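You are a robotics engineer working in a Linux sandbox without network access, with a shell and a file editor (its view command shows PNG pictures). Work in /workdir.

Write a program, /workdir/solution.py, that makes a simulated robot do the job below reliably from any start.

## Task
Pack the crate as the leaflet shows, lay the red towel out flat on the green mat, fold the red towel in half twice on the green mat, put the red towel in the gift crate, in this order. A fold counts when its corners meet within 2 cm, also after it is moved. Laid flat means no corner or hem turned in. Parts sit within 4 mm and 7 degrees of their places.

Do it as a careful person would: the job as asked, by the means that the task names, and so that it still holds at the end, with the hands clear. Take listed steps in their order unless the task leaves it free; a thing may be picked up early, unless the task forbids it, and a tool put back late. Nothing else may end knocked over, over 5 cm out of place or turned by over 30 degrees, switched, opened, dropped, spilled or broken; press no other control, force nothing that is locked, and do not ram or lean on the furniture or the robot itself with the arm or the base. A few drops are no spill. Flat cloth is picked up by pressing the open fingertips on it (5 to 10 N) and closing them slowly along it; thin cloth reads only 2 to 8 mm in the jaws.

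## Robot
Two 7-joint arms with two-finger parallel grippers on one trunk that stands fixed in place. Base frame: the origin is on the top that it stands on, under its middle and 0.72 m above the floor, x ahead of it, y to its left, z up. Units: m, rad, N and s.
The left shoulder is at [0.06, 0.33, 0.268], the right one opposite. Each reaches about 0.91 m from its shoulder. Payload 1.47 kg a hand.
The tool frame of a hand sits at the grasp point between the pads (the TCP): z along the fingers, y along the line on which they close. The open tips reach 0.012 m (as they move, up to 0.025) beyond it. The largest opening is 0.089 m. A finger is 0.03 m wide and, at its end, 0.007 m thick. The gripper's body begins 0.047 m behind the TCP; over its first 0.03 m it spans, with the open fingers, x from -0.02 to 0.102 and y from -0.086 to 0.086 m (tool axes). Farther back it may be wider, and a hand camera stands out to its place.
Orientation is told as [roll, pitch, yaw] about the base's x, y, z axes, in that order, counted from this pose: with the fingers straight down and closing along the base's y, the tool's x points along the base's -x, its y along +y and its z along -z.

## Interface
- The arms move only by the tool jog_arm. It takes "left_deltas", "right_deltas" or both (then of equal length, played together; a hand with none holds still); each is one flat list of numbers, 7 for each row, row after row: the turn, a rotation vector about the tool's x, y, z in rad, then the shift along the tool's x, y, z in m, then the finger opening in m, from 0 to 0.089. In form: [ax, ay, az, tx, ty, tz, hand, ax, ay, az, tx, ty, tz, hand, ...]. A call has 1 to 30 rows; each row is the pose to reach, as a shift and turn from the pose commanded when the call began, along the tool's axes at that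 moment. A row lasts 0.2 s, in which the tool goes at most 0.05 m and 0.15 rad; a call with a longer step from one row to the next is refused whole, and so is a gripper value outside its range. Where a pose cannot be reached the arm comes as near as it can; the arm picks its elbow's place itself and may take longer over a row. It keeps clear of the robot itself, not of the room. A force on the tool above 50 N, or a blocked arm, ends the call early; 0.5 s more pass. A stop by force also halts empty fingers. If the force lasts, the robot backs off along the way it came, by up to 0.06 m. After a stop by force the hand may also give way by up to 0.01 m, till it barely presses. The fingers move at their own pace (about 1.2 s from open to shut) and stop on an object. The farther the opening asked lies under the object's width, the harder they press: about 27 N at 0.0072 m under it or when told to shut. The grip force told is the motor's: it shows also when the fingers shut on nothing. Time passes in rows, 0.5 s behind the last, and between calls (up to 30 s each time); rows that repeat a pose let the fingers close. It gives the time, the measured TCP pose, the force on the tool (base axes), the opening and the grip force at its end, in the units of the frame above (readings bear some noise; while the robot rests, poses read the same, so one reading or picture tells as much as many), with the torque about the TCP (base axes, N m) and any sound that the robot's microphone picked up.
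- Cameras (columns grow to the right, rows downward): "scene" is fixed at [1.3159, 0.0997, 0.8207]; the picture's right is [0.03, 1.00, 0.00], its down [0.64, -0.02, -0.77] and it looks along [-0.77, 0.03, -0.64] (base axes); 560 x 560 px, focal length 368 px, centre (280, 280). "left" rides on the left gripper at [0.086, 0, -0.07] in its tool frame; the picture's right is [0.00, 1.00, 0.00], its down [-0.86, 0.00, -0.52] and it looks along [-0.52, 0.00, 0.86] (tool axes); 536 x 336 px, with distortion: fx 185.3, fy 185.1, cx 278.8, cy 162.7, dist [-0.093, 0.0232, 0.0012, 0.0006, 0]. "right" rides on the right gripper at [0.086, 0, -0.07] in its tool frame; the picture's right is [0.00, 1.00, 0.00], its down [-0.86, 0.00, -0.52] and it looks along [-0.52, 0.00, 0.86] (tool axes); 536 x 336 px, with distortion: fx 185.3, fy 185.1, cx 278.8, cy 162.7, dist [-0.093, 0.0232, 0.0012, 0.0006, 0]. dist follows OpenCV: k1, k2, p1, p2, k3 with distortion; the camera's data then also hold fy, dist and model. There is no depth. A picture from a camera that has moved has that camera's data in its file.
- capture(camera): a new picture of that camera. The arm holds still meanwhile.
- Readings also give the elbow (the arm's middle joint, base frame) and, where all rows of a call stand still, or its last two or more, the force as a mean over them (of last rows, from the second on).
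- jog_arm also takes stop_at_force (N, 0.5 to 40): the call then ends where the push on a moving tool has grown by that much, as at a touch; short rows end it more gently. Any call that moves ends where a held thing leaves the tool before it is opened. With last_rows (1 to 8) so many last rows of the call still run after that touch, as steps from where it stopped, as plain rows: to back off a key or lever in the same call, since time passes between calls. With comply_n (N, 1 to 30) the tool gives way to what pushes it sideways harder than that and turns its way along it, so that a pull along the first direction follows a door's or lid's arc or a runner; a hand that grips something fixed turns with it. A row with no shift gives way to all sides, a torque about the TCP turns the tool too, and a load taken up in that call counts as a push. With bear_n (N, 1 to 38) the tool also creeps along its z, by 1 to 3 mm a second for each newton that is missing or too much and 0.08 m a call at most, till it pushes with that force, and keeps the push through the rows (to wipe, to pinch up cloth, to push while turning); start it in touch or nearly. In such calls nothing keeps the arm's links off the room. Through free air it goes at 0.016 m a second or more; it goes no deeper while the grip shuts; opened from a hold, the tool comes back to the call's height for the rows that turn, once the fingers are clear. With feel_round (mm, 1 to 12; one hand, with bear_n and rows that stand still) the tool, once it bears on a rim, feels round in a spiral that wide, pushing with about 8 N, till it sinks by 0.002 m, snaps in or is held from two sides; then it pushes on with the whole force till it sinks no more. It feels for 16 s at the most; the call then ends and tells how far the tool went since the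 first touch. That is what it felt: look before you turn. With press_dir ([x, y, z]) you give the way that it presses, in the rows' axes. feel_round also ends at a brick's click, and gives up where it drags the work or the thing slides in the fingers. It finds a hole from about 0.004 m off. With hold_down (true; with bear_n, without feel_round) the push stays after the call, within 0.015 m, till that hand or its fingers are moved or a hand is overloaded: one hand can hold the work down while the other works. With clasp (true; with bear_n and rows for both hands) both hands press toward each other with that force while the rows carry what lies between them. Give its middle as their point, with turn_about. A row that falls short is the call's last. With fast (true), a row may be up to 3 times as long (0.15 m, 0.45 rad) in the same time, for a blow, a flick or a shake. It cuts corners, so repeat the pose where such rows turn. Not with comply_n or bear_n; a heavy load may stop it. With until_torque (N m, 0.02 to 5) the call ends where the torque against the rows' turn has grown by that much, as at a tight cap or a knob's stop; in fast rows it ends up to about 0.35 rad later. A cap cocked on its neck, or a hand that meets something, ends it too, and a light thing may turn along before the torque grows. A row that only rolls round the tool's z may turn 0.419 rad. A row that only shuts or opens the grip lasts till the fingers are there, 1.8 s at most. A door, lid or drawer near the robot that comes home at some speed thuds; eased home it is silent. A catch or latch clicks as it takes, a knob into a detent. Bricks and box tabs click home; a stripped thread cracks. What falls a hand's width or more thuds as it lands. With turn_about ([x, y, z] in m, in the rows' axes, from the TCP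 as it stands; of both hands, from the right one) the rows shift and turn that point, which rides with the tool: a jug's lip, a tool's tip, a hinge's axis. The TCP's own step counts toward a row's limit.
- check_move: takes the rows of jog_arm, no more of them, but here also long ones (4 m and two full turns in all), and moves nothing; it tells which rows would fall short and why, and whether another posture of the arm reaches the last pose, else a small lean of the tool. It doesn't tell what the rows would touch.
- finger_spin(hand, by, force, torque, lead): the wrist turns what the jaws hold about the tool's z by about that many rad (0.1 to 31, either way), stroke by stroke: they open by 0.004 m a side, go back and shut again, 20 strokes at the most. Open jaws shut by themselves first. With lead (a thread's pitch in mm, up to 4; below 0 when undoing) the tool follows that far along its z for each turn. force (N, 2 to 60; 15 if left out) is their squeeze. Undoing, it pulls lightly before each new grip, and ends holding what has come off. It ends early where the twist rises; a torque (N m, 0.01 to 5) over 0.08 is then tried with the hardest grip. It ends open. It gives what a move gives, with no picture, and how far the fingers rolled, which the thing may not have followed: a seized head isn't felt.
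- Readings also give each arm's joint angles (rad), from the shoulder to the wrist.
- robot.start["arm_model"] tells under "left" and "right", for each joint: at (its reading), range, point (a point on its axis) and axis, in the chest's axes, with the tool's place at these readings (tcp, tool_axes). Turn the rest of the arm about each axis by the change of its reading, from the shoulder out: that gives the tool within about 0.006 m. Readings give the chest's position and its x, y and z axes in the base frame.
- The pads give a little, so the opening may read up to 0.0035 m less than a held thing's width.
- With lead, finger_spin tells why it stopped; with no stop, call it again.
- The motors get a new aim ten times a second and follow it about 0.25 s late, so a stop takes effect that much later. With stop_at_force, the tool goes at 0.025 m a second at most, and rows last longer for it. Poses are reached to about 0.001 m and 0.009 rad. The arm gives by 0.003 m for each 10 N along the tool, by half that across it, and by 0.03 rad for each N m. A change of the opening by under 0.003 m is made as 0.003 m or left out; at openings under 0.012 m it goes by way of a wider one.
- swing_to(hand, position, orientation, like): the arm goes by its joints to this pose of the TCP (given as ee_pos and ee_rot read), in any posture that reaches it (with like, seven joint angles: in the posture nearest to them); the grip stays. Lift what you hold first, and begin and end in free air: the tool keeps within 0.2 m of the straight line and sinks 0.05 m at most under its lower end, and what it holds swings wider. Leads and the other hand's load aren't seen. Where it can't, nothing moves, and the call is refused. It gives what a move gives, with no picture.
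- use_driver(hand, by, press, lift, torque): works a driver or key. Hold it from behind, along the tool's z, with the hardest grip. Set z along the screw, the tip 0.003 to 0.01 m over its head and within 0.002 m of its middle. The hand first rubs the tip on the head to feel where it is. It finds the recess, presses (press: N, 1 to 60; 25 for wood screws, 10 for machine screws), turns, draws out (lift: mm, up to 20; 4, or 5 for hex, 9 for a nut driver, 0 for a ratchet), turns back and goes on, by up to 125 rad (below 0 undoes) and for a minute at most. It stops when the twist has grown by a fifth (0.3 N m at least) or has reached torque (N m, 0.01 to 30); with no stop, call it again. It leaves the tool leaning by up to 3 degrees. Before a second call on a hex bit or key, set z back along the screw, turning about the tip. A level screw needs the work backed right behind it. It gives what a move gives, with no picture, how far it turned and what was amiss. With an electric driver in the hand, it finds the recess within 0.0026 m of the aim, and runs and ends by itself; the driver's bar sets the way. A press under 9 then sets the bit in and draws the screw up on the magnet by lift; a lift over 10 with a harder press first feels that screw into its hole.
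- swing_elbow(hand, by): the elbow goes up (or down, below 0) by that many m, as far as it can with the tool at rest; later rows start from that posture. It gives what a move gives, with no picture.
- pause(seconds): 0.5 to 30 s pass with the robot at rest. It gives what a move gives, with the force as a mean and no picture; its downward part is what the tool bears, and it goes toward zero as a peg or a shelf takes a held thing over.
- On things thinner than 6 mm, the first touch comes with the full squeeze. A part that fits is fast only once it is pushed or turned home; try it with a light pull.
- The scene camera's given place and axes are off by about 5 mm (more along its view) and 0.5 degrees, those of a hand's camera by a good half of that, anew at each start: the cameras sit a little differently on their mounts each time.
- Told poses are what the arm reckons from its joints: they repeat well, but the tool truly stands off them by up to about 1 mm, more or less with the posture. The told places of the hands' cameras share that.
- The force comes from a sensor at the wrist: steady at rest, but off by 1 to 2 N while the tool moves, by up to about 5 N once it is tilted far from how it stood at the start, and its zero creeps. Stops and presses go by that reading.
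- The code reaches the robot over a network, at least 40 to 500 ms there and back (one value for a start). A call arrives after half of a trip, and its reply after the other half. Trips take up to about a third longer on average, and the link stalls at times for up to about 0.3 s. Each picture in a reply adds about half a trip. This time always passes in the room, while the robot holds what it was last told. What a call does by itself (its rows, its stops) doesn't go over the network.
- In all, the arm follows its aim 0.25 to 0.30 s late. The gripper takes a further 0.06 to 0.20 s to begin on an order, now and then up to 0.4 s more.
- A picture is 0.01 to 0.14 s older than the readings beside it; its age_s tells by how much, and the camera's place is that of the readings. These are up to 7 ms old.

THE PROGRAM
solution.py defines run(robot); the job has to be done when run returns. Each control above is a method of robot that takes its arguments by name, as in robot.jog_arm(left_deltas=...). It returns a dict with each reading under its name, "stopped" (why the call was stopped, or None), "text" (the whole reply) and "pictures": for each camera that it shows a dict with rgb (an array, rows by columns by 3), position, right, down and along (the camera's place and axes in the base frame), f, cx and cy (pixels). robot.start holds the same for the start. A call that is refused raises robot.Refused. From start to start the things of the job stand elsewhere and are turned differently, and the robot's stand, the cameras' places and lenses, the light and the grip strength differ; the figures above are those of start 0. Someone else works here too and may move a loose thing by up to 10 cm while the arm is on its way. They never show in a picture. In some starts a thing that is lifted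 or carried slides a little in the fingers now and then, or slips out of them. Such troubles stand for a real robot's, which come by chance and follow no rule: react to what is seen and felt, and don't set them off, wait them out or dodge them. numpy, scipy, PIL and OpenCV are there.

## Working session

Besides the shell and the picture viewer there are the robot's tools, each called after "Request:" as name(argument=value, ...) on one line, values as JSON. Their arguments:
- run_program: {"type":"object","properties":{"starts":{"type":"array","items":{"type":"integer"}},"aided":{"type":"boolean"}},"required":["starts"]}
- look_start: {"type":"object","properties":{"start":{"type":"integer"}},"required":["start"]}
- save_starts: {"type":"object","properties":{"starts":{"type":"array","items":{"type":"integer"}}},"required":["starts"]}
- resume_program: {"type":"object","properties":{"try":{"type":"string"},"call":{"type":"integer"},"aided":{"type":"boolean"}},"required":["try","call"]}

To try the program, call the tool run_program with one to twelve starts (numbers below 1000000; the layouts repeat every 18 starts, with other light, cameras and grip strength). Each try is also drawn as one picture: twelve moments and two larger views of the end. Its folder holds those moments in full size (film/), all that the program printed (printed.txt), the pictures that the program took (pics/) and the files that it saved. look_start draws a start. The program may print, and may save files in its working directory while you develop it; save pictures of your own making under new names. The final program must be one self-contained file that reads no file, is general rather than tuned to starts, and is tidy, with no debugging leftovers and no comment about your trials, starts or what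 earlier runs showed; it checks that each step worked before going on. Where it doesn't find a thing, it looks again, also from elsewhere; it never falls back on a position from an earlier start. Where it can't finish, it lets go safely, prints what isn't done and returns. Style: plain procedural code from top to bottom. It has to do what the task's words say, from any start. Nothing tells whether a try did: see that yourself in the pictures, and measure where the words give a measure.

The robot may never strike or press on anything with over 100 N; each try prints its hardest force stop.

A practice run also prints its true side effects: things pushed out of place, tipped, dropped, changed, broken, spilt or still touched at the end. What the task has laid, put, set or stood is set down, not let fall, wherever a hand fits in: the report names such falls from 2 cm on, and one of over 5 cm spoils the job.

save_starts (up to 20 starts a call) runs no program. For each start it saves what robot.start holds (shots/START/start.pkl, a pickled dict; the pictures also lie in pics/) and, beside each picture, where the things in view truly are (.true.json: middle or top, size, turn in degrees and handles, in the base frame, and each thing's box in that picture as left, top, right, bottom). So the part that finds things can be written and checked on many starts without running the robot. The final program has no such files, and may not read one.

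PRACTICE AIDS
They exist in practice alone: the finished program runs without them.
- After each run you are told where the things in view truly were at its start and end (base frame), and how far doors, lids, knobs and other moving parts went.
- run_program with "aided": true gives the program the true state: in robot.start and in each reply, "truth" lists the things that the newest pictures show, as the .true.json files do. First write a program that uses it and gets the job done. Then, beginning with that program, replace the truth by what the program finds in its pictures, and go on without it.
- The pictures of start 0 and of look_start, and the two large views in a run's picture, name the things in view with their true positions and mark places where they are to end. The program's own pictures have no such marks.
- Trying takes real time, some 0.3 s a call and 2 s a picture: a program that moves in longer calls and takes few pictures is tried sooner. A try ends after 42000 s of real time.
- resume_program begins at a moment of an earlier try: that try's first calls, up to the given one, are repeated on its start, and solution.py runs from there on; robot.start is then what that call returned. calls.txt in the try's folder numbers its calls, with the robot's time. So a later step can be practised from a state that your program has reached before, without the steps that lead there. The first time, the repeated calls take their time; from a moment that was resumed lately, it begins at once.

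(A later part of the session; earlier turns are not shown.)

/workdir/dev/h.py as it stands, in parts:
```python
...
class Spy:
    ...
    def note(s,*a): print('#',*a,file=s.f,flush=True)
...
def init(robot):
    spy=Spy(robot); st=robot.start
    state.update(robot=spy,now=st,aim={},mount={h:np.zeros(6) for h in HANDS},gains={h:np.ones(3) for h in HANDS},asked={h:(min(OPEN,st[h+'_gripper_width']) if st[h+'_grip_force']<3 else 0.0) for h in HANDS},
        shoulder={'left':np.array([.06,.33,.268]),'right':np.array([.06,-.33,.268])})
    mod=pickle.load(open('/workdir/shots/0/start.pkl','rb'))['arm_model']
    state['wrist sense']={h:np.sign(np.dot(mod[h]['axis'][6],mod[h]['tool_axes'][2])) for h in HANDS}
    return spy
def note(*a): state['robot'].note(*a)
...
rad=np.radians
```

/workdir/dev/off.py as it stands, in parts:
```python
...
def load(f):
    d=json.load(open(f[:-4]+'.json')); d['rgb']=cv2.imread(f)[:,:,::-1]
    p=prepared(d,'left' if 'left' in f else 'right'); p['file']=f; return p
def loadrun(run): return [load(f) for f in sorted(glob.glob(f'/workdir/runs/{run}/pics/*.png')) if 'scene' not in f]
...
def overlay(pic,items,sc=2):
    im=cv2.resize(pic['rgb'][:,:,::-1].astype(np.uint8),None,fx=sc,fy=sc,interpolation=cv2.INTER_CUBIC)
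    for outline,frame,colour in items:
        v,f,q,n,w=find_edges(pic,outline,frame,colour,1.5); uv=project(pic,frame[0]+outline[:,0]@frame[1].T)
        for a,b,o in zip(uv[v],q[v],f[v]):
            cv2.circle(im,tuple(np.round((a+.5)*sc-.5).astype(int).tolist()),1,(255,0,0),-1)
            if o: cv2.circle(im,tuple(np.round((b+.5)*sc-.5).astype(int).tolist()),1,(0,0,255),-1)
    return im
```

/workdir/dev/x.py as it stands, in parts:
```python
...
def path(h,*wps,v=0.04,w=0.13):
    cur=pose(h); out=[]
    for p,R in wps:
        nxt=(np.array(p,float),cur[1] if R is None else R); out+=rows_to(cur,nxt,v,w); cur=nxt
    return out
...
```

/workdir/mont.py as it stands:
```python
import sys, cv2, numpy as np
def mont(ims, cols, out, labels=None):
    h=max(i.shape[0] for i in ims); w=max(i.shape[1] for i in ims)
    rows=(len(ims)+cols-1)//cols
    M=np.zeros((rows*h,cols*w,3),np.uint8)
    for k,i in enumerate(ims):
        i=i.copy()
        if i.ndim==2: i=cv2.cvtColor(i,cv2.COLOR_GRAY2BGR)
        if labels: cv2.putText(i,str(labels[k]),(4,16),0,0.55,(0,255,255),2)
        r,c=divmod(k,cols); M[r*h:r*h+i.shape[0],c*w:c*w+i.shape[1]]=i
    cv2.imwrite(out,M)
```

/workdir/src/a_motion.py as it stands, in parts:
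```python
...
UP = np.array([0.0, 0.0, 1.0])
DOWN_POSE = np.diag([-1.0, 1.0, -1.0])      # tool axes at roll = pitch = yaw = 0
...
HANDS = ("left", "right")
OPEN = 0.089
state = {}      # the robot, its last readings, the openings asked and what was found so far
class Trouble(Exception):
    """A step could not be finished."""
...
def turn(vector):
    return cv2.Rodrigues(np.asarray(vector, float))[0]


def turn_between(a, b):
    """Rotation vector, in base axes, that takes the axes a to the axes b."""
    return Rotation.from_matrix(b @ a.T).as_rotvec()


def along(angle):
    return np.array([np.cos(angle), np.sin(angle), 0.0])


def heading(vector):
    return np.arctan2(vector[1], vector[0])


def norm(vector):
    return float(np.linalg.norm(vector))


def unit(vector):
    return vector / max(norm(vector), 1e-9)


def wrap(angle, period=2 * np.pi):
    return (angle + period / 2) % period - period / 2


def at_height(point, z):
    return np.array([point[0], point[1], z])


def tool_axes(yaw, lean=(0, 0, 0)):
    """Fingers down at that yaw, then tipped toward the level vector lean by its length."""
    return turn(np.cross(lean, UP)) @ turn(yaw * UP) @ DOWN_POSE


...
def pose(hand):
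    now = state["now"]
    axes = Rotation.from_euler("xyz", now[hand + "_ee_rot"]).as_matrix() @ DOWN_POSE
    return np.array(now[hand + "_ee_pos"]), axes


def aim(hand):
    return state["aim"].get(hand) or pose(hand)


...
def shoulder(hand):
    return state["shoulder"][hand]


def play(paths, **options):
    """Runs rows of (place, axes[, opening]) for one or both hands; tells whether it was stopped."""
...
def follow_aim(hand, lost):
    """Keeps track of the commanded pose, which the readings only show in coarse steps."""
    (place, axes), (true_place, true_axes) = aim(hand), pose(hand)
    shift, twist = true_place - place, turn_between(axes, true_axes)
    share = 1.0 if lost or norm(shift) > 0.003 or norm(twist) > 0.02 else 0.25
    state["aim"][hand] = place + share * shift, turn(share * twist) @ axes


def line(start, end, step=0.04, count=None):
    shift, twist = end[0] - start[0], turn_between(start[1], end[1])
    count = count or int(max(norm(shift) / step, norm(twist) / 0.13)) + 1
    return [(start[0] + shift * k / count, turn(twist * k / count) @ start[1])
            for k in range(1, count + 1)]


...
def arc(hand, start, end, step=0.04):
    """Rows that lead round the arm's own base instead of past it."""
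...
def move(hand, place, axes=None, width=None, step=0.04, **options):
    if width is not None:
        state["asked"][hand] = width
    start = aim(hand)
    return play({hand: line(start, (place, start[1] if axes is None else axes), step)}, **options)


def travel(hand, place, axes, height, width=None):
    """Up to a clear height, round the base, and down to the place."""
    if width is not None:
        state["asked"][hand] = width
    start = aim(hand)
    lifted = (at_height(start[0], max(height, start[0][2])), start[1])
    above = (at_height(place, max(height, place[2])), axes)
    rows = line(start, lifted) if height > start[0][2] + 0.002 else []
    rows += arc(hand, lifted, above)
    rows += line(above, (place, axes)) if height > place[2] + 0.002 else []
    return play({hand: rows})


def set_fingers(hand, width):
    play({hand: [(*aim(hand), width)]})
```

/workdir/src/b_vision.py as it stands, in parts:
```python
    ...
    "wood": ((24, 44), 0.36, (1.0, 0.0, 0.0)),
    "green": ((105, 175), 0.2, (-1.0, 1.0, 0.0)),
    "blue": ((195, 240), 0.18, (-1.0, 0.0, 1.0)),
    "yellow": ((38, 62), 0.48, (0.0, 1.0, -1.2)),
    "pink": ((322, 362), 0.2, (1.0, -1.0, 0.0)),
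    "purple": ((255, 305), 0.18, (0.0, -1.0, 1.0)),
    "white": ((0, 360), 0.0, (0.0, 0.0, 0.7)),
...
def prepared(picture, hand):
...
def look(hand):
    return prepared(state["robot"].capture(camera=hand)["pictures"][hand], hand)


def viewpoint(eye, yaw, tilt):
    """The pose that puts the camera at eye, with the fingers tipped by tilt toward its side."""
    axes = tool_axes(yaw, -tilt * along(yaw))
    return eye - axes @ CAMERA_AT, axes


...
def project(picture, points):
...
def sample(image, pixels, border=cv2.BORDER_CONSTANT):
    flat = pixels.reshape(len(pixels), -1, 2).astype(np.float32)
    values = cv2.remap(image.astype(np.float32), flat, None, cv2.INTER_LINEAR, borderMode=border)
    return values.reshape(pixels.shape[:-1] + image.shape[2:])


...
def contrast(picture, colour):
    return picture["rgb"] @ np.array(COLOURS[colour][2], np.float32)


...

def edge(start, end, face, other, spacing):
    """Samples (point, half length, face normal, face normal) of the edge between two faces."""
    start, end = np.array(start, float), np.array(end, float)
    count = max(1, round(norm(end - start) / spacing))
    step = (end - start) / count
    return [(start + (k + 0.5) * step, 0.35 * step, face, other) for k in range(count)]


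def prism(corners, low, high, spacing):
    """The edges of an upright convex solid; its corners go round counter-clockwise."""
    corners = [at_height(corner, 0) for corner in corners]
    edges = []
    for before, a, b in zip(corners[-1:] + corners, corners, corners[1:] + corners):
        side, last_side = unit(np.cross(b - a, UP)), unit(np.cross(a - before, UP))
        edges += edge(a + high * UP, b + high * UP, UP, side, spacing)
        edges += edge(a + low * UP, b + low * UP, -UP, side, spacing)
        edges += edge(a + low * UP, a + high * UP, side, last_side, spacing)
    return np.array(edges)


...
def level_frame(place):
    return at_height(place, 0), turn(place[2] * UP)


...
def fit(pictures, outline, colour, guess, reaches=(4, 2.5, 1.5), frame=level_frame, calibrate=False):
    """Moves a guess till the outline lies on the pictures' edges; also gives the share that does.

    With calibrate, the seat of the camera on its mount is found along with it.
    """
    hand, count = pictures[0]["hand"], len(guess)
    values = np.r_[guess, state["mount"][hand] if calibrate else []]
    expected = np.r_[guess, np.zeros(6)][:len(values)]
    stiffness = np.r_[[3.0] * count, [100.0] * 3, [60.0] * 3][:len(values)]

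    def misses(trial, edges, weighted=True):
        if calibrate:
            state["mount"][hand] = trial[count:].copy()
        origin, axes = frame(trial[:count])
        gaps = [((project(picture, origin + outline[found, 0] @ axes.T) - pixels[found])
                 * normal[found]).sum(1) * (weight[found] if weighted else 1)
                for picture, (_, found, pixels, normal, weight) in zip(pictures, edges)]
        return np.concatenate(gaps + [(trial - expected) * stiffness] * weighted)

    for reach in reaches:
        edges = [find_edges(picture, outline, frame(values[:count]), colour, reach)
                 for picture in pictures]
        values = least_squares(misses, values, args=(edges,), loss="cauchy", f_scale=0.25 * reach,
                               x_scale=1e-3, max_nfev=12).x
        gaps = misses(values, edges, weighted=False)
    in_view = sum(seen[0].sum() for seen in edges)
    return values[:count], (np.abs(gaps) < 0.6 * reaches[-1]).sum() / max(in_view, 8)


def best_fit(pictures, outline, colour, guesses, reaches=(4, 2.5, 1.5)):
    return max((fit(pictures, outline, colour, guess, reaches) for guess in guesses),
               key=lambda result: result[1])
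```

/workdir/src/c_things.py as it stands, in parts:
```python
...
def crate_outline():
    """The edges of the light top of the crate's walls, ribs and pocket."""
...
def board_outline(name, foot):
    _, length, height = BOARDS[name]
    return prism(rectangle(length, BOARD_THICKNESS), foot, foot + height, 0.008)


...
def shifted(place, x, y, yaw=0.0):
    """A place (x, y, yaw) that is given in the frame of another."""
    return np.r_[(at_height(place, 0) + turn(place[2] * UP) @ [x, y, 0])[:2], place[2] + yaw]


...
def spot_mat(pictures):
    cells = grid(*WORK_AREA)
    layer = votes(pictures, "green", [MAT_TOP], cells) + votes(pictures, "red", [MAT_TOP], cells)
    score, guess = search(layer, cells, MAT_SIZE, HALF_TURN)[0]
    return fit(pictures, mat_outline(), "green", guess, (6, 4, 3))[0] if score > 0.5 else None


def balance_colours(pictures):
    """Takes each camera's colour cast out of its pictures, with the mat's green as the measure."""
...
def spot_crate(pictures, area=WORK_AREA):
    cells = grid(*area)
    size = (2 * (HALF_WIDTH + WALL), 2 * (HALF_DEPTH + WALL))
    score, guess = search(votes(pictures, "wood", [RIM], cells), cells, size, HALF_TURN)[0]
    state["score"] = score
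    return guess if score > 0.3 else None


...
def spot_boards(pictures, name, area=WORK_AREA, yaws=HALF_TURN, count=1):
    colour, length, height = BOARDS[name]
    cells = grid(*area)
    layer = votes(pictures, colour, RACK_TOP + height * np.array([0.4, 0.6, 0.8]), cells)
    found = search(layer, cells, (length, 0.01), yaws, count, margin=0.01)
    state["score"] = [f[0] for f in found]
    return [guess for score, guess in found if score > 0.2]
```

View /workdir/viz/a.png

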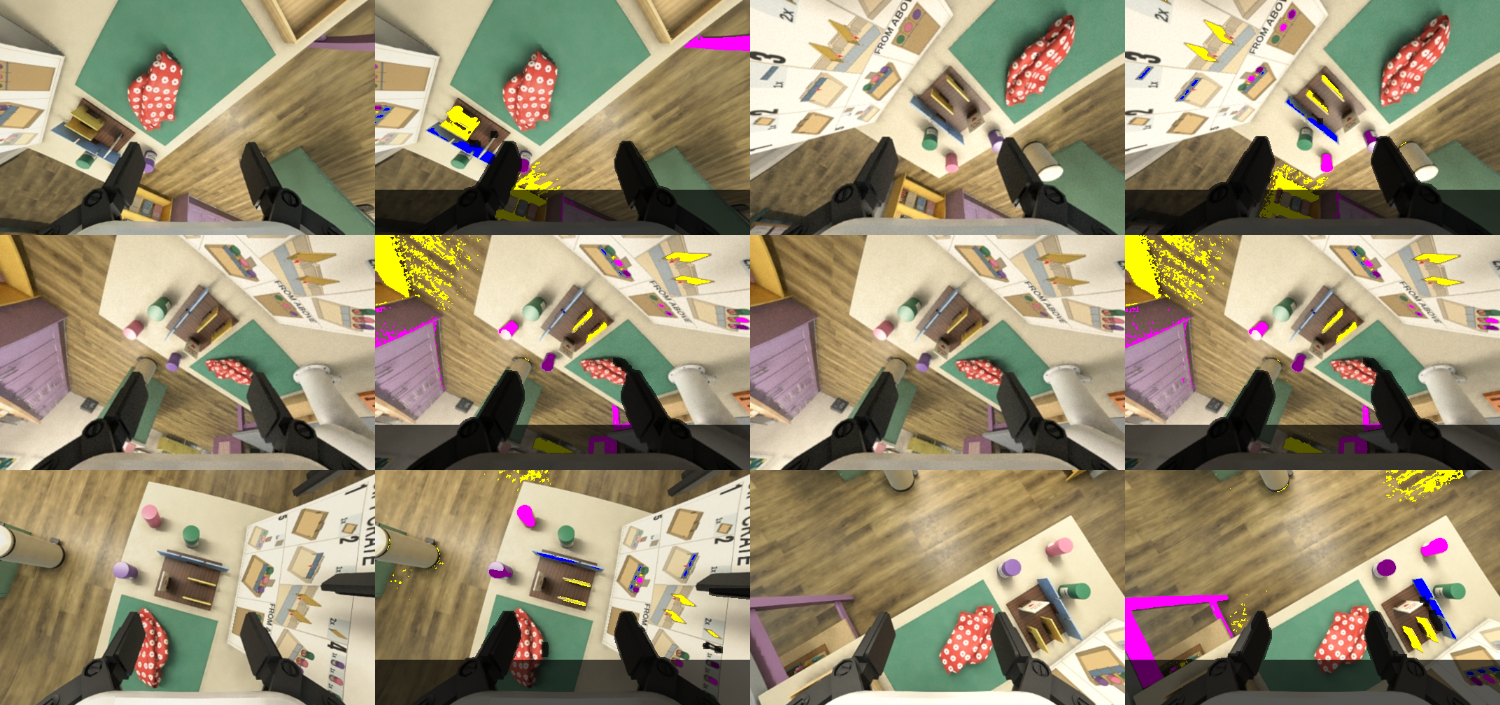

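```bash
cd /workdir && sed -i 's/"green": ((105, 175), 0.2,/"green": ((105, 175), 0.12,/; s/"blue": ((195, 240), 0.18,/"blue": ((190, 240), 0.1,/; s/"pink": ((322, 362), 0.2,/"pink": ((322, 365), 0.11,/; s/"purple": ((255, 305), 0.18,/"purple": ((255, 310), 0.1,/' src/b_vision.py && python -m dev.t1 | grep -v 'mat' | sed 's/array//g; s/ \+/ /g' | cut -c1-110 | paste - - - - - - | cut -c1-330
cat >> src/a_motion.py <<'EOF'


def can_reach(hand, place, axes):
    start, lifted = aim(hand), (at_height(place, max(place[2], 0.15)), axes)
    rows = arc(hand, start, lifted)
    rows = rows[::-1][::len(rows) // 10 + 1][::-1] + [(place, axes)]
    deltas = [float(value) for row in rows for value in
              (*(start[1].T @ turn_between(start[1], row[1])), *(start[1].T @ (row[0] - start[0])),
               state["asked"][hand])]
    return "short" not in state["robot"].check_move(**{hand + "_deltas": deltas})["text"]


def wrist_turn(hand, place, yaw):
    """How far a yaw at that place turns the wrist from the middle of its range."""
    return abs(wrap(yaw - heading(place - shoulder(hand)) - np.pi))


def raise_elbow(hand):
    """Brings an elbow that has swung out sideways back over the line from shoulder to wrist."""
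    place, axes = pose(hand)
    sideways = np.cross(UP, unit(at_height(place - 0.25 * axes[:, 2] - shoulder(hand), 0)))
    if abs((np.array(state["now"][hand + "_elbow"]) - shoulder(hand)) @ sideways) > 0.06:
        state["now"] = state["robot"].swing_elbow(hand=hand, by=0.3)
        follow_aim(hand, True)
EOF
python - <<'EOF'
p='/workdir/src/a_motion.py'; s=open(p).read()
s=s.replace('''    rows += line(above, (place, axes)) if height > place[2] + 0.002 else []
    return play({hand: rows})
''','''    rows += line(above, (place, axes)) if height > place[2] + 0.002 else []
    if play({hand: rows}):
        raise Trouble(f"the {hand} arm could not go where it was sent")
    raise_elbow(hand)
''')
open(p,'w').write(s)
EOF
cat > src/d_pack.py <<'EOF'
# ---------------------------------------------------------------- looking round

LOOK_HEIGHT, CARRY_HEIGHT = 0.34, 0.19


def look_round(bearings):
    pictures = []
    for hand, angles in bearings.items():
        for bearing in np.radians(angles):
            place = at_height(shoulder(hand) + 0.4 * along(bearing), LOOK_HEIGHT)
            travel(hand, place, tool_axes(bearing + np.pi, 0.6 * along(bearing)), LOOK_HEIGHT, OPEN)
            pictures.append(look(hand))
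    return pictures


def park(hand):
    bearing = np.radians(15 if hand == "left" else -15)
    travel(hand, at_height(shoulder(hand) + 0.33 * along(bearing), LOOK_HEIGHT),
           tool_axes(bearing + np.pi), LOOK_HEIGHT)


def views_round(hand, place, z, height):
    """Pictures of a place from its four sides, as far as the arm reaches them."""
    yaws = sorted(place[2] + np.pi / 2 * np.arange(4),
                  key=lambda yaw: (yaw - heading(at_height(place, 0) - shoulder(hand))) % (2 * np.pi))
    pictures = []
    for yaw, eye_z in zip(yaws, z + np.array([0.0, 0.03, -0.02, 0.01])):
        view = viewpoint(at_height(place, eye_z), yaw, 0.35)
        if wrist_turn(hand, view[0], yaw) < 2.7 and can_reach(hand, *view):
            travel(hand, *view, height, OPEN)
            pictures.append(look(hand))
    return pictures


def measure_crate(hand, guess):
    """Finds which way round the crate stands and, on its edges, how the hand's camera sits."""
    pictures = views_round(hand, guess, 0.25, 0.15)
    outline = crate_outline()
    guesses = [shifted(guess, 0, y, yaw) for yaw in (0, np.pi) for y in (-0.012, 0, 0.012)]
    place = best_fit(pictures[:1], outline, "wood", guesses, (9, 5, 3, 2))[0]
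    place = fit(pictures, outline, "wood", place, (8, 6, 4), calibrate=True)[0]
    place = best_fit(pictures, outline, "wood", [place, shifted(place, 0, 0, np.pi)], (2, 1.5))[0]
    place, share = fit(pictures, outline, "wood", place, (3, 2, 1.5), calibrate=True)
    note("crate", place, share, state["mount"][hand] * 1e3, len(pictures))
    if share < 0.6:
        raise Trouble("the crate was not found")
    state["crate"] = place


# ---------------------------------------------------------------- boards

GRIP_DEPTH = 0.002      # of the grasp point under a board's top edge


def grip_offset(name):
    """How far from a board's middle it is taken, so that its near end stays in the camera's view."""
    return max(0.0, BOARDS[name][1] / 2 - 0.092)


def take_board(hand, name, guess, yaw, open_side):
    colour, _, height = BOARDS[name]
    top, outline = RACK_TOP + height, board_outline(name, RACK_TOP)
    axes = tool_axes(yaw)
    beside = at_height(guess, top + 0.06) + 0.045 * along(yaw) + 0.05 * open_side
    travel(hand, beside, axes, CARRY_HEIGHT, 0.05)
    pictures = [look(hand)]
    guesses = [shifted(guess, x, 0) for x in (0, -0.012, 0.012)]
    place, share = best_fit(pictures, outline, colour, guesses, (9, 5, 3, 1.5))
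    note(name, place, share)
    move(hand, at_height(place, top + 0.045) - grip_offset(name) * along(yaw), axes, 0.025)
    pictures.append(look(hand))
    place, share = fit(pictures, outline, colour, place, (3, 2, 1.5))
    note(name, place, share)
    yaw += wrap(place[2] - yaw, np.pi)
    move(hand, at_height(place, top - GRIP_DEPTH) - grip_offset(name) * along(yaw), tool_axes(yaw))
    set_fingers(hand, 0.0)
    return place


def held_frame(hand):
    place, axes = pose(hand)

    def frame(hold):
        return place + axes @ [hold[0], 0, hold[1]], axes @ turn([0, hold[2], 0]) @ DOWN_POSE
    return frame
EOF
cat > solution.py <<'EOF'
import sys; sys.path.insert(0,'/workdir')
from dev.h import *
def run(robot):
    r=init(robot); h='left'
    P=[prepared(robot.start['pictures'][k],k) for k in HANDS]+look_round({'right':[20]}); park('right')
    P+=look_round({'left':[-30,15,60,105]})
    state['mat']=spot_mat(P); P=balance_colours(P)
    measure_crate(h,spot_crate(P))
    name='long divider'; g=spot_boards(P,name)[0]
    place=take_board(h,name,g,rad(-135),-U)
    out=board_outline(name,-0.05); off=grip_offset(name)
    def inhand(pic):
        v,s=fit([pic],out,'blue',np.array([-off,-GRIP_DEPTH,0]),(6,3,1.5),frame=held_frame(h)); note('hold',v*1e3,s); return v
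    inhand(look(h))
    yaw=rad(-45); R=tool_axes(yaw)
    def target(z): 
        t=shifted(state['crate'],*PLACES[name]); y=yaw+wrap(t[2]-yaw,np.pi)
        return at_height(t,z+0.05-GRIP_DEPTH)-off*along(y),y
    p,y=target(RIM+0.004); travel(h,p,tool_axes(y),CARRY_HEIGHT)
    pic=look(h); inhand(pic); c,s=fit([pic],crate_outline(),'wood',state['crate'],(3,2,1.5)); note('crate',c,s)
    pickle.dump({k:state[k] for k in('crate','mount','gains','mat')},open('/workdir/dev/state0.pkl','wb'))
EOF
```

```text
 crate [0.035 0.66 2.3562] 0.6536792318214807	 tea tin [0.705 0.185 0. ] 0.69 [0.001 0.005]	 candle tin [0.595 0.285 0. ] 0.72 [-0.001 0.004]	 cocoa tin [0.635 0.005 0. ] 0.65 [0.003 0.005]	 long [([0.55 , 0.06 , 0.7854])] [0.71]	 short [([0.475 , 0.07 , 0.7854]), ([0.43 , 0.11 , 0.7854]), ([0.445 , 0.035 , 0.7854])] [0.65 0.58 
 crate [0.69 0.44 1.5184] 0.6394437018383152	 tea tin [ 0.8 -0.32 0. ] 0.63 [-0.006 0.013]	 candle tin [ 0.63 -0.4 0. ] 0.62 [-0.005 0.018]	 cocoa tin [ 0.755 -0.22 0. ] 0.58 [-0.003 0.006]	 long [([ 0.65, -0.34, 0. ])] [0.49]	 short [([ 0.58 , -0.225, 0. ]), ([ 0.58, -0.28, 0. ])] [0.49 0.44 0.18] 2.2
 crate [0.035 0.665 2.3562] 0.6562911087262615	 tea tin [0.61 0.265 0. ] 0.71 [0.003 0.005]	 candle tin [0.765 0.035 0. ] 0.65 [0.001 0.004]	 cocoa tin [0.655 0.195 0. ] 0.72 [-0.002 0.007]	 long [([0.545 , 0.06 , 0.7854])] [0.55]	 short [([0.43 , 0.115 , 0.7854]), ([0.475 , 0.07 , 0.7854]), ([0.4 , 0.08 , 0.7854])] [0.59 0.5 0.
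 crate [0.035 0.655 2.3038] 0.6049288816868761	 tea tin [0.585 0.25 0. ] 0.66 [-0.002 0.004]	 candle tin [0.72 0.12 0. ] 0.67 [-0.001 0.004]	 cocoa tin [ 0.59 -0.09 0. ] 0.63 [0.001 0.009]	 long [([0.545 , 0.06 , 0.7854])] [0.74]	 short [([0.475 , 0.075 , 0.7854]), ([0.43 , 0.115 , 0.7854]), ([0.445 , 0.04 , 0.7854])] [0.56 0.54
 crate [0.03 0.66 2.3562] 0.6286500682729514	 tea tin [0.61 0.03 0. ] 0.59 [-0.004 0.008]	 candle tin [1.12 0.05 0. ] 0.5 [ 0.37 -0.05]	 cocoa tin [0.62 0.265 0. ] 0.57 [-0.006 0.001]	 long [([0.545 , 0.06 , 0.7854])] [0.53]	 short [([0.425 , 0.115 , 0.7854]), ([0.47 , 0.07 , 0.7854]), ([0.395 , 0.08 , 0.7854])] [0.62 0.61 0.27]
 crate [0.04 0.66 2.2515] 0.6022819875235543	 tea tin [0.66 0.035 0. ] 0.65 	 candle tin [0.73 0.13 0. ] 0.68 	 cocoa tin [0.61 0.225 0. ] 0.68 	 long [([0.55 , 0.06 , 0.7854])] [0.75]	 short [([0.475 , 0.07 , 0.7854]), ([0.43 , 0.11 , 0.7854]), ([0.445 , 0.035 , 0.7854])] [0.68 0.68 0.3 ] 2.3
```

Request:
run_program(starts=[0], aided=true)

```text
start 0: the program ran to its end; ended at 86 s after 40 calls; force stops 0; side effects: gc long is still touched; picture: runs/018_start0/film.png
truly, at the start (base frame, m): long divider middle [0.544, 0.057, 0.031], turned -135.0 degrees; short divider middle [0.47, 0.067, 0.031], turned -135.0 degrees; short divider middle [0.428, 0.11, 0.031], turned -135.0 degrees; greeting board middle [0.527, 0.166, 0.049], turned 135.0 degrees; tea tin middle [0.68, 0.007, 0.035], turned -120.0 degrees; candle tin middle [0.754, 0.131, 0.031], turned 161.0 degrees; cocoa tin middle [0.668, 0.228, 0.033], turned 122.0 degrees; red towel middle [0.336, 0.376, 0.029], its own corners [[0.353, 0.35, 0.004], [0.265, 0.429, 0.004], [0.355, 0.317, 0.061], [0.426, 0.28, 0.004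]], 21% lying open; green mat top [0.29, 0.368, 0.003], turned 135.0 degrees; gift crate top [0.064, 0.686, 0.005], turned 135.0 degrees; gift crate leaflet middle [0.383, -0.143, 0.133], turned 133.0 degrees
truly, at the end (base frame, m): long divider middle [-0.017, 0.631, 0.07], turned -45.0 degrees; short divider middle [0.47, 0.067, 0.031], turned -135.0 degrees; short divider middle [0.428, 0.11, 0.031], turned -135.0 degrees; greeting board middle [0.527, 0.166, 0.049], turned 135.0 degrees; tea tin middle [0.68, 0.007, 0.035], turned -120.0 degrees; candle tin middle [0.754, 0.131, 0.031], turned 161.0 degrees; cocoa tin middle [0.668, 0.228, 0.033], turned 122.0 degrees; red towel middle [0.336, 0.376, 0.029], its own corners [[0.353, 0.35, 0.004], [0.265, 0.429, 0.004], [0.355, 0.317, 0.061], [0.426, 0.28, 0.004]], 21% lying open; green mat top [0.29, 0.368, 0.003], turned 135.0 degrees; gift crate top [0.064, 0.686, 0.005], turned 135.0 degrees; gift crate middle [0.032, 0.654, 0.021], turned 135.0 degrees; gift crate leaflet middle [0.383, -0.143, 0.133], turned 133.0 degrees; round stamp middle [-0.403, 0.488, 0.016], turned -45.0 degrees
```

```bash
cd /workdir && cut -c1-250 runs/018_start0/log.txt | sed 's/F=.*q=/q=/' | tail -42; tail -3 runs/018_start0/calls.txt
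```

```text
5 swing t=18.2 (1) l n=0 p=[0.4058, 0.13, 0.3403] r=[-0.005, 0.6, 2.615] q=[0.44, -0.72, 0.08, 2.57, 0.09, 0.69, -0.07] {'by': 0.3} ['left hand out of reach, approached as far as the arm can: row 
6 capture {'camera': 'left'}
7 jog_a t=21.5 (2) l n=8 p=[0.4467, 0.4338, 0.3391] r=[0.004, 0.595, -2.876] q=[-0.12, -0.72, -0.12, 2.57, -0.14, 0.69, 0.11]  
8 capture {'camera': 'left'}
9 jog_a t=24.8 (2) l n=8 p=[0.2604, 0.6768, 0.339] r=[0.003, 0.595, -2.094] q=[-0.68, -0.74, -0.31, 2.56, -0.37, 0.73, 0.28]  
10 swing t=26.2 (1) l n=0 p=[0.2606, 0.6765, 0.3384] r=[0.0, 0.594, -2.096] q=[-0.85, -0.72, -0.17, 2.57, -0.2, 0.7, 0.15] {'by': 0.3} ['left hand out of reach, approached as far as the arm ca
11 capture {'camera': 'left'}
12 jog_a t=29.5 (2) l n=8 p=[-0.0441, 0.7158, 0.3398] r=[0.002, 0.604, -1.311] q=[-1.41, -0.77, -0.35, 2.56, -0.44, 0.74, 0.32]  
13 swing t=30.9 (1) l n=0 p=[-0.0435, 0.7158, 0.3396] r=[-0.002, 0.604, -1.313] q=[-1.56, -0.74, -0.23, 2.57, -0.29, 0.7, 0.22] {'by': 0.3} ['left hand out of reach, approached as far as the arm
14 capture {'camera': 'left'}
15 check_move every row is in reach
16 jog_a t=38.3 (3) l n=21 p=[-0.0043, 0.7061, 0.1559] r=[0.003, 0.351, 2.356] q=[-0.58, 0.13, -1.29, 2.18, 0.29, 1.26, -2.81]  
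17 capture {'camera': 'left'}
18 check_move every row is in reach
19 jog_a t=42.8 (2) l n=13 p=[-0.004, 0.6248, 0.1845] r=[0.002, 0.353, -2.354] q=[-1.37, -0.8, -0.62, 2.81, -0.16, 0.86, -0.99]  
20 swing t=44.4 (1) l n=0 p=[-0.0042, 0.6249, 0.1849] r=[0.002, 0.353, -2.354] q=[-1.79, -0.68, -0.19, 2.81, 0.26, 0.88, -1.32] {'by': 0.3} ['left hand out of reach, approached as far as the arm
21 capture {'camera': 'left'}
22 check_move every row is in reach
23 jog_a t=49.2 (3) l n=14 p=[0.0745, 0.6247, 0.1346] r=[-0.002, 0.351, -0.782] q=[-2.06, -0.85, 0.86, 2.94, 0.49, 0.69, 0.66]  
24 swing t=51.1 (1) l n=0 p=[0.075, 0.6249, 0.135] r=[0.0, 0.351, -0.784] q=[-1.56, -0.65, 0.22, 2.96, -0.26, 0.64, 1.19] {'by': 0.3} ['left hand out of reach, approached as far as the arm can: r
25 capture {'camera': 'left'}
26 check_move every row is in reach
27 jog_a t=55.8 (2) l n=14 p=[0.0746, 0.7056, 0.1649] r=[-0.002, 0.351, 0.789] q=[-1.83, -0.01, 0.41, 2.22, -0.21, 1.23, 2.61]  
28 capture {'camera': 'left'}
# crate [0.0353 0.6568 5.4937] 0.9675925925925926 [-2.8179  2.0503 -5.3373  0.24    1.4436 -0.0694] 4
29 jog_a t=64.9 (6) l n=30 p=[0.5872, 0.1052, 0.1909] r=[-0.024, 0.019, -2.063] q=[-0.43, 0.7, 1.14, 1.59, -0.66, 1.31, 1.9]  
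30 jog_a t=66.9 (1) l n=5 p=[0.5483, -0.0077, 0.1172] r=[0.0, 0.0, -2.358] q=[-0.19, 0.86, 1.09, 1.6, -0.81, 1.19, 1.86]  
31 swing t=68.6 (1) l n=0 p=[0.5484, -0.0072, 0.1173] r=[0.0, 0.0, -2.356] q=[0.21, 0.58, 0.49, 1.64, -0.31, 1.0, 1.58] {'by': 0.3} ['left hand out of reach, approached as far as the arm can: row
32 capture {'camera': 'left'}
# long divider [0.5455 0.0575 0.781 ] 0.8648648648648649
33 jog_a t=70.7 (1) l n=3 p=[0.5629, 0.0747, 0.1005] r=[0.0, -0.002, -2.358] q=[0.06, 0.5, 0.47, 1.81, -0.28, 0.9, 1.44]  
34 capture {'camera': 'left'}
# long divider [0.5307 0.043  0.7798] 0.8761904761904762
35 jog_a t=72.6 (1) l n=2 p=[0.5494, 0.061, 0.054] r=[0.0, 0.0, -2.356] q=[0.11, 0.56, 0.43, 1.86, -0.32, 0.79, 1.5]  
36 jog_a t=74.4 (2) l n=1 p=[0.5488, 0.0608, 0.0536] r=[0.0, 0.0, -2.36] q=[0.11, 0.56, 0.44, 1.86, -0.32, 0.79, 1.5]  
37 capture {'camera': 'left'}
# hold [-24.3883 -11.3616 -27.1101] 0.9166666666666666
38 jog_a t=82.0 (8) l n=30 p=[0.1446, 0.6878, 0.1891] r=[-0.002, -0.002, -1.124] q=[-1.0, -0.31, -0.32, 2.46, -0.12, 0.98, 0.78]  
39 jog_a t=85.1 (4) l n=10 p=[-0.0218, 0.6345, 0.0928] r=[0.0, 0.0, -0.791] q=[-1.26, -0.33, -0.61, 2.76, -0.3, 0.68, 0.74]  
40 capture {'camera': 'left'}
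# hold [ -31.0401  -23.2621 -134.9979] 0.8095238095238095
# crate [0.0354 0.6567 5.4938] 0.8736842105263158
38 82.0 s jog_arm
39 85.1 s jog_arm
40 85.5 s capture
```

```bash
cd /workdir && sed -i 's/"pink": ((322, 365)/"pink": ((325, 360)/' src/b_vision.py && cat > dev/t2.py <<'EOF'
from dev.off import *
state.update(pickle.load(open('dev/state0.pkl','rb')))
P=loadrun('018_start0')[-4:]
out=board_outline('long divider',RACK_TOP); pl=np.array([0.544,0.0567,np.pi/4])
ims=[overlay(p,[(out,level_frame(pl),'blue')],2)[:600] for p in P[:3]]
ims.append(overlay(P[3],[(crate_outline(),level_frame(state['crate']),'wood')],2)[:600])
mont([i[:,150:950] for i in ims],2,'viz/a.png')
EOF
python -m dev.t2
```

```text
(no output)
```

View /workdir/viz/a.png

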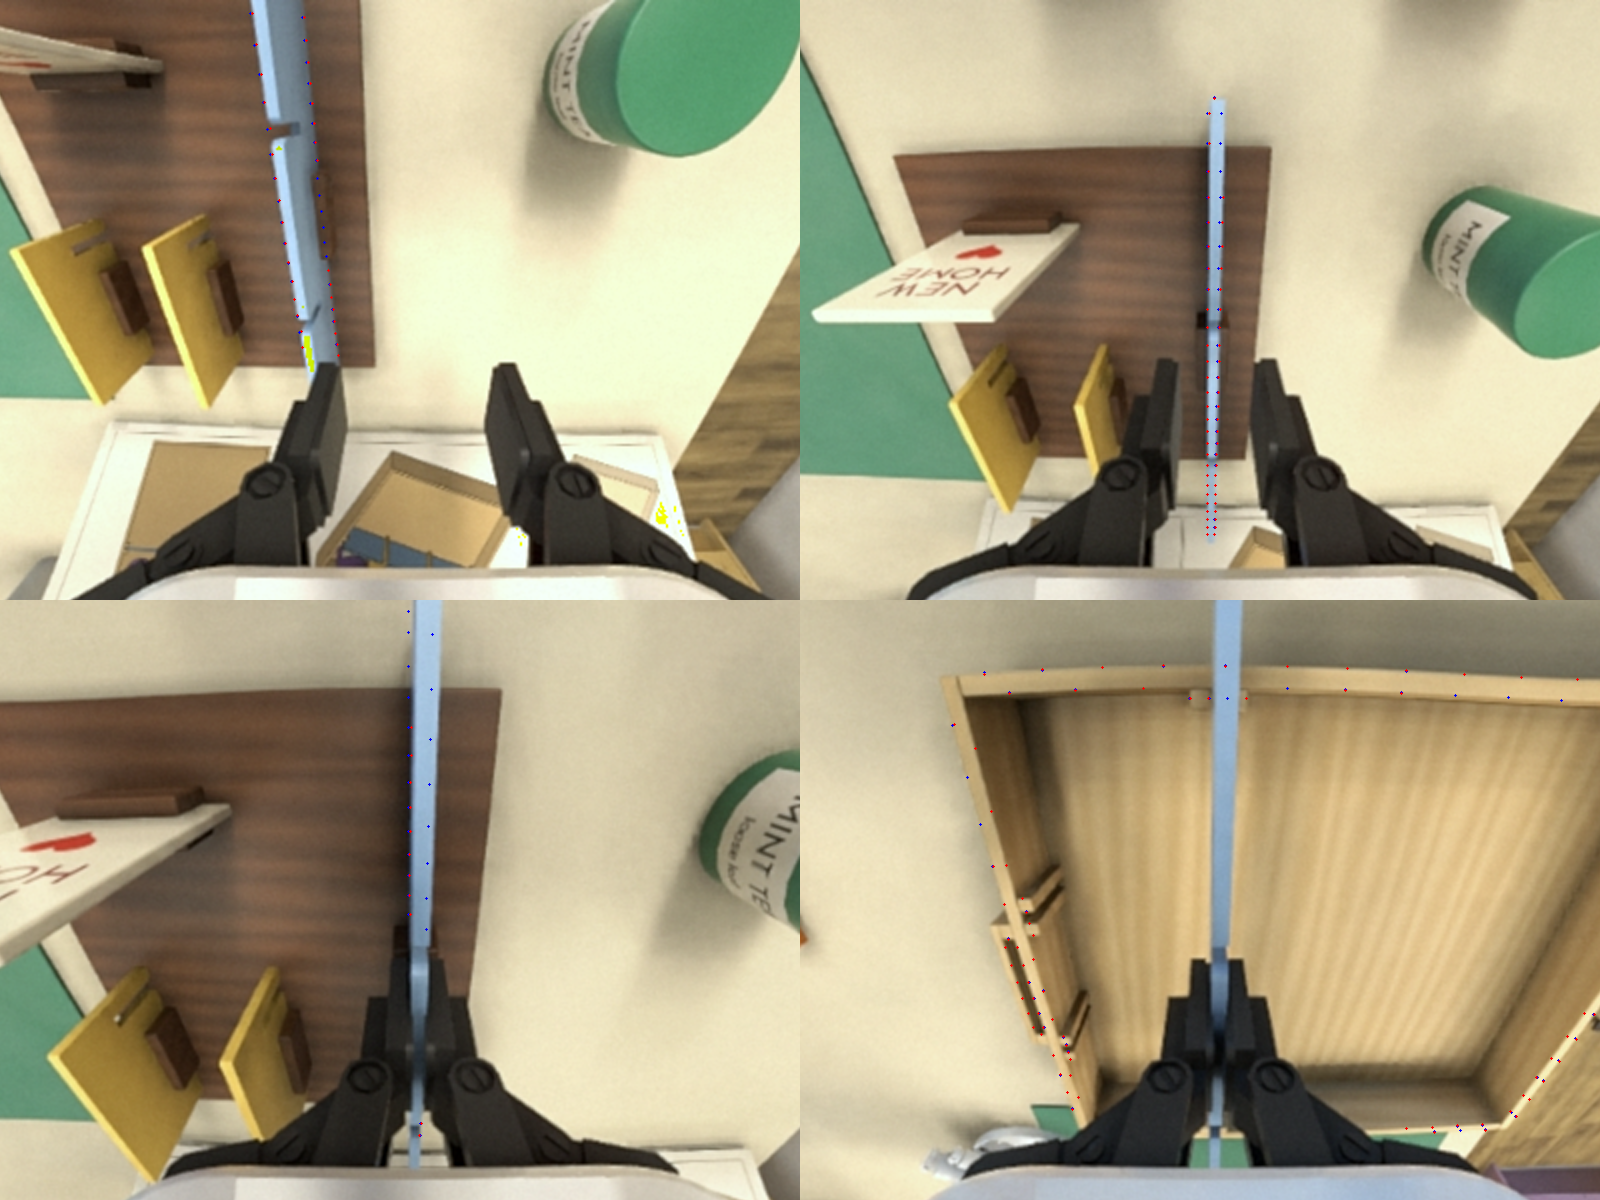

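```bash
cd /workdir && python - <<'EOF'
p='/workdir/src/b_vision.py'; s=open(p).read()
s=s.replace('''def edge(start, end, face, other, spacing):''','''def edge(start, end, face, other, spacing, least=1):''').replace("count = max(1, round(norm(end - start) / spacing))","count = max(least, round(norm(end - start) / spacing))")
s=s.replace('''    edges = []
    for before''','''    edges, least = [], 4 if len(corners) == 4 else 1
    for before''').replace("UP, side, spacing)","UP, side, spacing, least)")
s=s.replace('''    expected = np.r_[guess, np.zeros(6)][:len(values)]
    stiffness = np.r_[[3.0] * count, [100.0] * 3, [60.0] * 3][:len(values)]

    def misses(trial, edges, weighted=True):''','''    stiffness = np.r_[[150.0, 150.0, 15.0][:count], [100.0] * 3, [60.0] * 3][:len(values)]

    def misses(trial, edges, expected=None):''')
s=s.replace('''(weight[found] if weighted else 1)''','''(1 if expected is None else weight[found])''')
s=s.replace('''        return np.concatenate(gaps + [(trial - expected) * stiffness] * weighted)
''','''        return np.concatenate(gaps if expected is None else gaps + [(trial - expected) * stiffness])
''')
s=s.replace('''        values = least_squares(misses, values, args=(edges,), loss="cauchy", f_scale=0.25 * reach,
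                               x_scale=1e-3, max_nfev=12).x
        gaps = misses(values, edges, weighted=False)
''','''        expected = np.r_[values[:count], np.zeros(6)][:len(values)]
        values = least_squares(misses, values, args=(edges, expected), loss="soft_l1",
                               f_scale=0.15 * reach, x_scale=1e-3, max_nfev=12).x
        gaps = misses(values, edges)
''')
open(p,'w').write(s)
p='/workdir/src/d_pack.py'; s=open(p).read()
i=s.index('def take_board'); j=s.index('def held_frame')
s=s[:i]+'''def refine_board(pictures, name, guess):
    guesses = [shifted(guess, x, 0) for x in (0, -0.01, 0.01)]
    place, share = best_fit(pictures, board_outline(name, RACK_TOP), BOARDS[name][0], guesses, (7, 4, 2.5, 1.5))
    note(name, place, share)
    return place


def measure_boards(hand, guess):
    """Looks at the rack from close by. Each place's yaw points to the short dividers' notches."""
    pictures = views_round(hand, guess, 0.26, CARRY_HEIGHT)
    area = (guess, 0.25)
    long = refine_board(pictures, "long divider", spot_boards(pictures, "long divider", area)[0])
    shorts = [refine_board(pictures, "first short divider", place)
              for place in spot_boards(pictures, "first short divider", area, [long[2]], 2)]
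    for place in shorts:
        notch = [np.array([[at_height(shifted(place, x, 0), z) for z in (0.012, 0.018, 0.024)]])
                 for x in (0.034, -0.034)]
        ahead, behind = (sum(sample(contrast(picture, "yellow"), project(picture, points)).sum()
                             for picture in pictures) for points in notch)
        note("notch", ahead, behind)
        place[2] += np.pi * (ahead > behind)
    middle = np.r_[np.mean(shorts, 0)[:2], shorts[0][2]]
    greeting = refine_board(pictures, "greeting board", shifted(middle, 0.11, 0, np.pi / 2))
    state["places"].update(zip(BOARDS, (long, *shorts, greeting)))


def take_board(hand, name, yaw):
    colour, _, height = BOARDS[name]
    top, place = RACK_TOP + height, state["places"][name]
    travel(hand, at_height(place, top + 0.045) - grip_offset(name) * along(yaw), tool_axes(yaw),
           CARRY_HEIGHT, 0.025)
    place, share = fit([look(hand)], board_outline(name, RACK_TOP), colour, place, (4, 2.5, 1.5))
    note(name, place, share)
    yaw += wrap(place[2] - yaw, np.pi)
    move(hand, at_height(place, top - GRIP_DEPTH) - grip_offset(name) * along(yaw), tool_axes(yaw))
    set_fingers(hand, 0.0)


'''+s[j:]
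s=s.replace('''    def frame(hold):
        return place + axes @ [hold[0], 0, hold[1]], axes @ turn([0, hold[2], 0]) @ DOWN_POSE
''','''    def frame(hold):
        return place + axes @ [hold[0], hold[1], -GRIP_DEPTH], axes @ DOWN_POSE @ turn(hold[2] * UP)
''')
open(p,'w').write(s)
EOF
sed -i "s/aim={},/aim={},places={},/" dev/h.py; sed -i "s/astype(np.uint8),None/clip(0,255).astype(np.uint8),None/" dev/off.py
cat > solution.py <<'EOF'
import sys; sys.path.insert(0,'/workdir')
from dev.h import *
def run(robot):
    r=init(robot); h='left'
    P=[prepared(robot.start['pictures'][k],k) for k in HANDS]+look_round({'right':[20]}); park('right')
    P+=look_round({'left':[-30,15,60,105]})
    state['mat']=spot_mat(P); P=balance_colours(P)
    measure_crate(h,spot_crate(P))
    name='long divider'; g=spot_boards(P,name)[0]; sh=spot_boards(P,'first short divider',(g,0.2),[g[2]],2)
    measure_boards(h,np.r_[(g[:2]+np.mean(sh,0)[:2])/2,g[2]])
    take_board(h,name,rad(-135))
    out=board_outline(name,-0.05); off=grip_offset(name)
    def inhand(pic):
        v,s=fit([pic],out,'blue',np.array([-off,0,0]),(6,3,1.5),frame=held_frame(h)); note('hold',v*1e3,s); return v
    inhand(look(h))
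    yaw=rad(-45); R=tool_axes(yaw)
    def target(z): 
        t=shifted(state['crate'],*PLACES[name]); y=yaw+wrap(t[2]-yaw,np.pi)
        return at_height(t,z+0.05-GRIP_DEPTH)-off*along(y),y
    p,y=target(RIM+0.004); travel(h,p,tool_axes(y),CARRY_HEIGHT)
    pic=look(h); inhand(pic); c,s=fit([pic],crate_outline(),'wood',state['crate'],(3,2,1.5)); note('crate',c,s)
    pickle.dump({k:state[k] for k in('crate','mount','gains','mat','places')},open('/workdir/dev/state0.pkl','wb'))
    move(h,p)
EOF
```

```text
(no output)
```

Request:
run_program(starts=[0], aided=true)

```text
start 0: the program ran to its end; ended at 92 s after 44 calls; force stops 0; side effects: gc long is still touched; picture: runs/019_start0/film.png
truly, at the start (base frame, m): long divider middle [0.544, 0.057, 0.031], turned -135.0 degrees; short divider middle [0.47, 0.067, 0.031], turned -135.0 degrees; short divider middle [0.428, 0.11, 0.031], turned -135.0 degrees; greeting board middle [0.527, 0.166, 0.049], turned 135.0 degrees; tea tin middle [0.68, 0.007, 0.035], turned -120.0 degrees; candle tin middle [0.754, 0.131, 0.031], turned 161.0 degrees; cocoa tin middle [0.668, 0.228, 0.033], turned 122.0 degrees; red towel middle [0.336, 0.376, 0.029], its own corners [[0.353, 0.35, 0.004], [0.265, 0.429, 0.004], [0.355, 0.317, 0.061], [0.426, 0.28, 0.004]], 21% lying open; green mat top [0.29, 0.368, 0.003], turned 135.0 degrees; gift crate top [0.064, 0.686, 0.005], turned 135.0 degrees; gift crate leaflet middle [0.383, -0.143, 0.133], turned 133.0 degrees
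truly, at the end (base frame, m): long divider middle [-0.003, 0.619, 0.071], turned -45.0 degrees; short divider middle [0.47, 0.067, 0.031], turned -135.0 degrees; short divider middle [0.428, 0.11, 0.031], turned -135.0 degrees; greeting board middle [0.527, 0.166, 0.049], turned 135.0 degrees; tea tin middle [0.68, 0.007, 0.035], turned -120.0 degrees; candle tin middle [0.754, 0.131, 0.031], turned 161.0 degrees; cocoa tin middle [0.668, 0.228, 0.033], turned 122.0 degrees; red towel middle [0.336, 0.376, 0.029], its own corners [[0.353, 0.35, 0.004], [0.265, 0.429, 0.004], [0.355, 0.317, 0.061], [0.426, 0.28, 0.004]], 21% lying open; green mat top [0.29, 0.368, 0.003], turned 135.0 degrees; gift crate top [0.064, 0.686, 0.005], turned 135.0 degrees; gift crate middle [0.032, 0.654, 0.021], turned 135.0 degrees; gift crate leaflet middle [0.383, -0.143, 0.133], turned 133.0 degrees; round stamp middle [-0.403, 0.488, 0.016], turned -45.0 degrees
```

```bash
cd /workdir && grep '^#\|check' runs/019_start0/log.txt | cut -c1-250; tail -2 runs/019_start0/calls.txt
```

```text
15 check_move every row is in reach
18 check_move every row is in reach
22 check_move every row is in reach
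26 check_move every row is in reach
# crate [0.0354 0.6569 5.4946] 0.9733009708737864 [-2.6184  2.248  -5.2657  0.674   1.0439 -1.1833] 4
29 check_move left hand would fall short: row 6, 7, 8, 9, 10, 11 (row 6: joint 7 at its end (1 is at the shoulder); short by 0.033 m and 2.042 rad; another posture of the arm reaches the last pose)
30 check_move left hand would fall short: row 7, 8, 9, 10, 11 (row 7: joint 7 at its end (1 is at the shoulder); short by 0.041 m and 2.635 rad; another posture of the arm reaches the last pose)
31 check_move every row is in reach
# long divider [0.5445 0.0566 0.7827] 0.927536231884058
# first short divider [0.4272 0.1107 0.806 ] 0.8333333333333334
# first short divider [0.4702 0.068  0.7922] 1.0
# notch 104.513336 164.81972
# notch 195.40497 210.06795
# greeting board [0.5267 0.1645 2.3494] 0.7045454545454546
# long divider [0.544  0.0561 0.7812] 1.0
# hold [-25.6591   0.4993  -4.4073] 1.0
# hold [-25.669    0.3866  -2.557 ] 1.0
# crate [0.0355 0.6569 5.4929] 0.8877551020408163
43 90.5 s capture
44 91.8 s jog_arm
```

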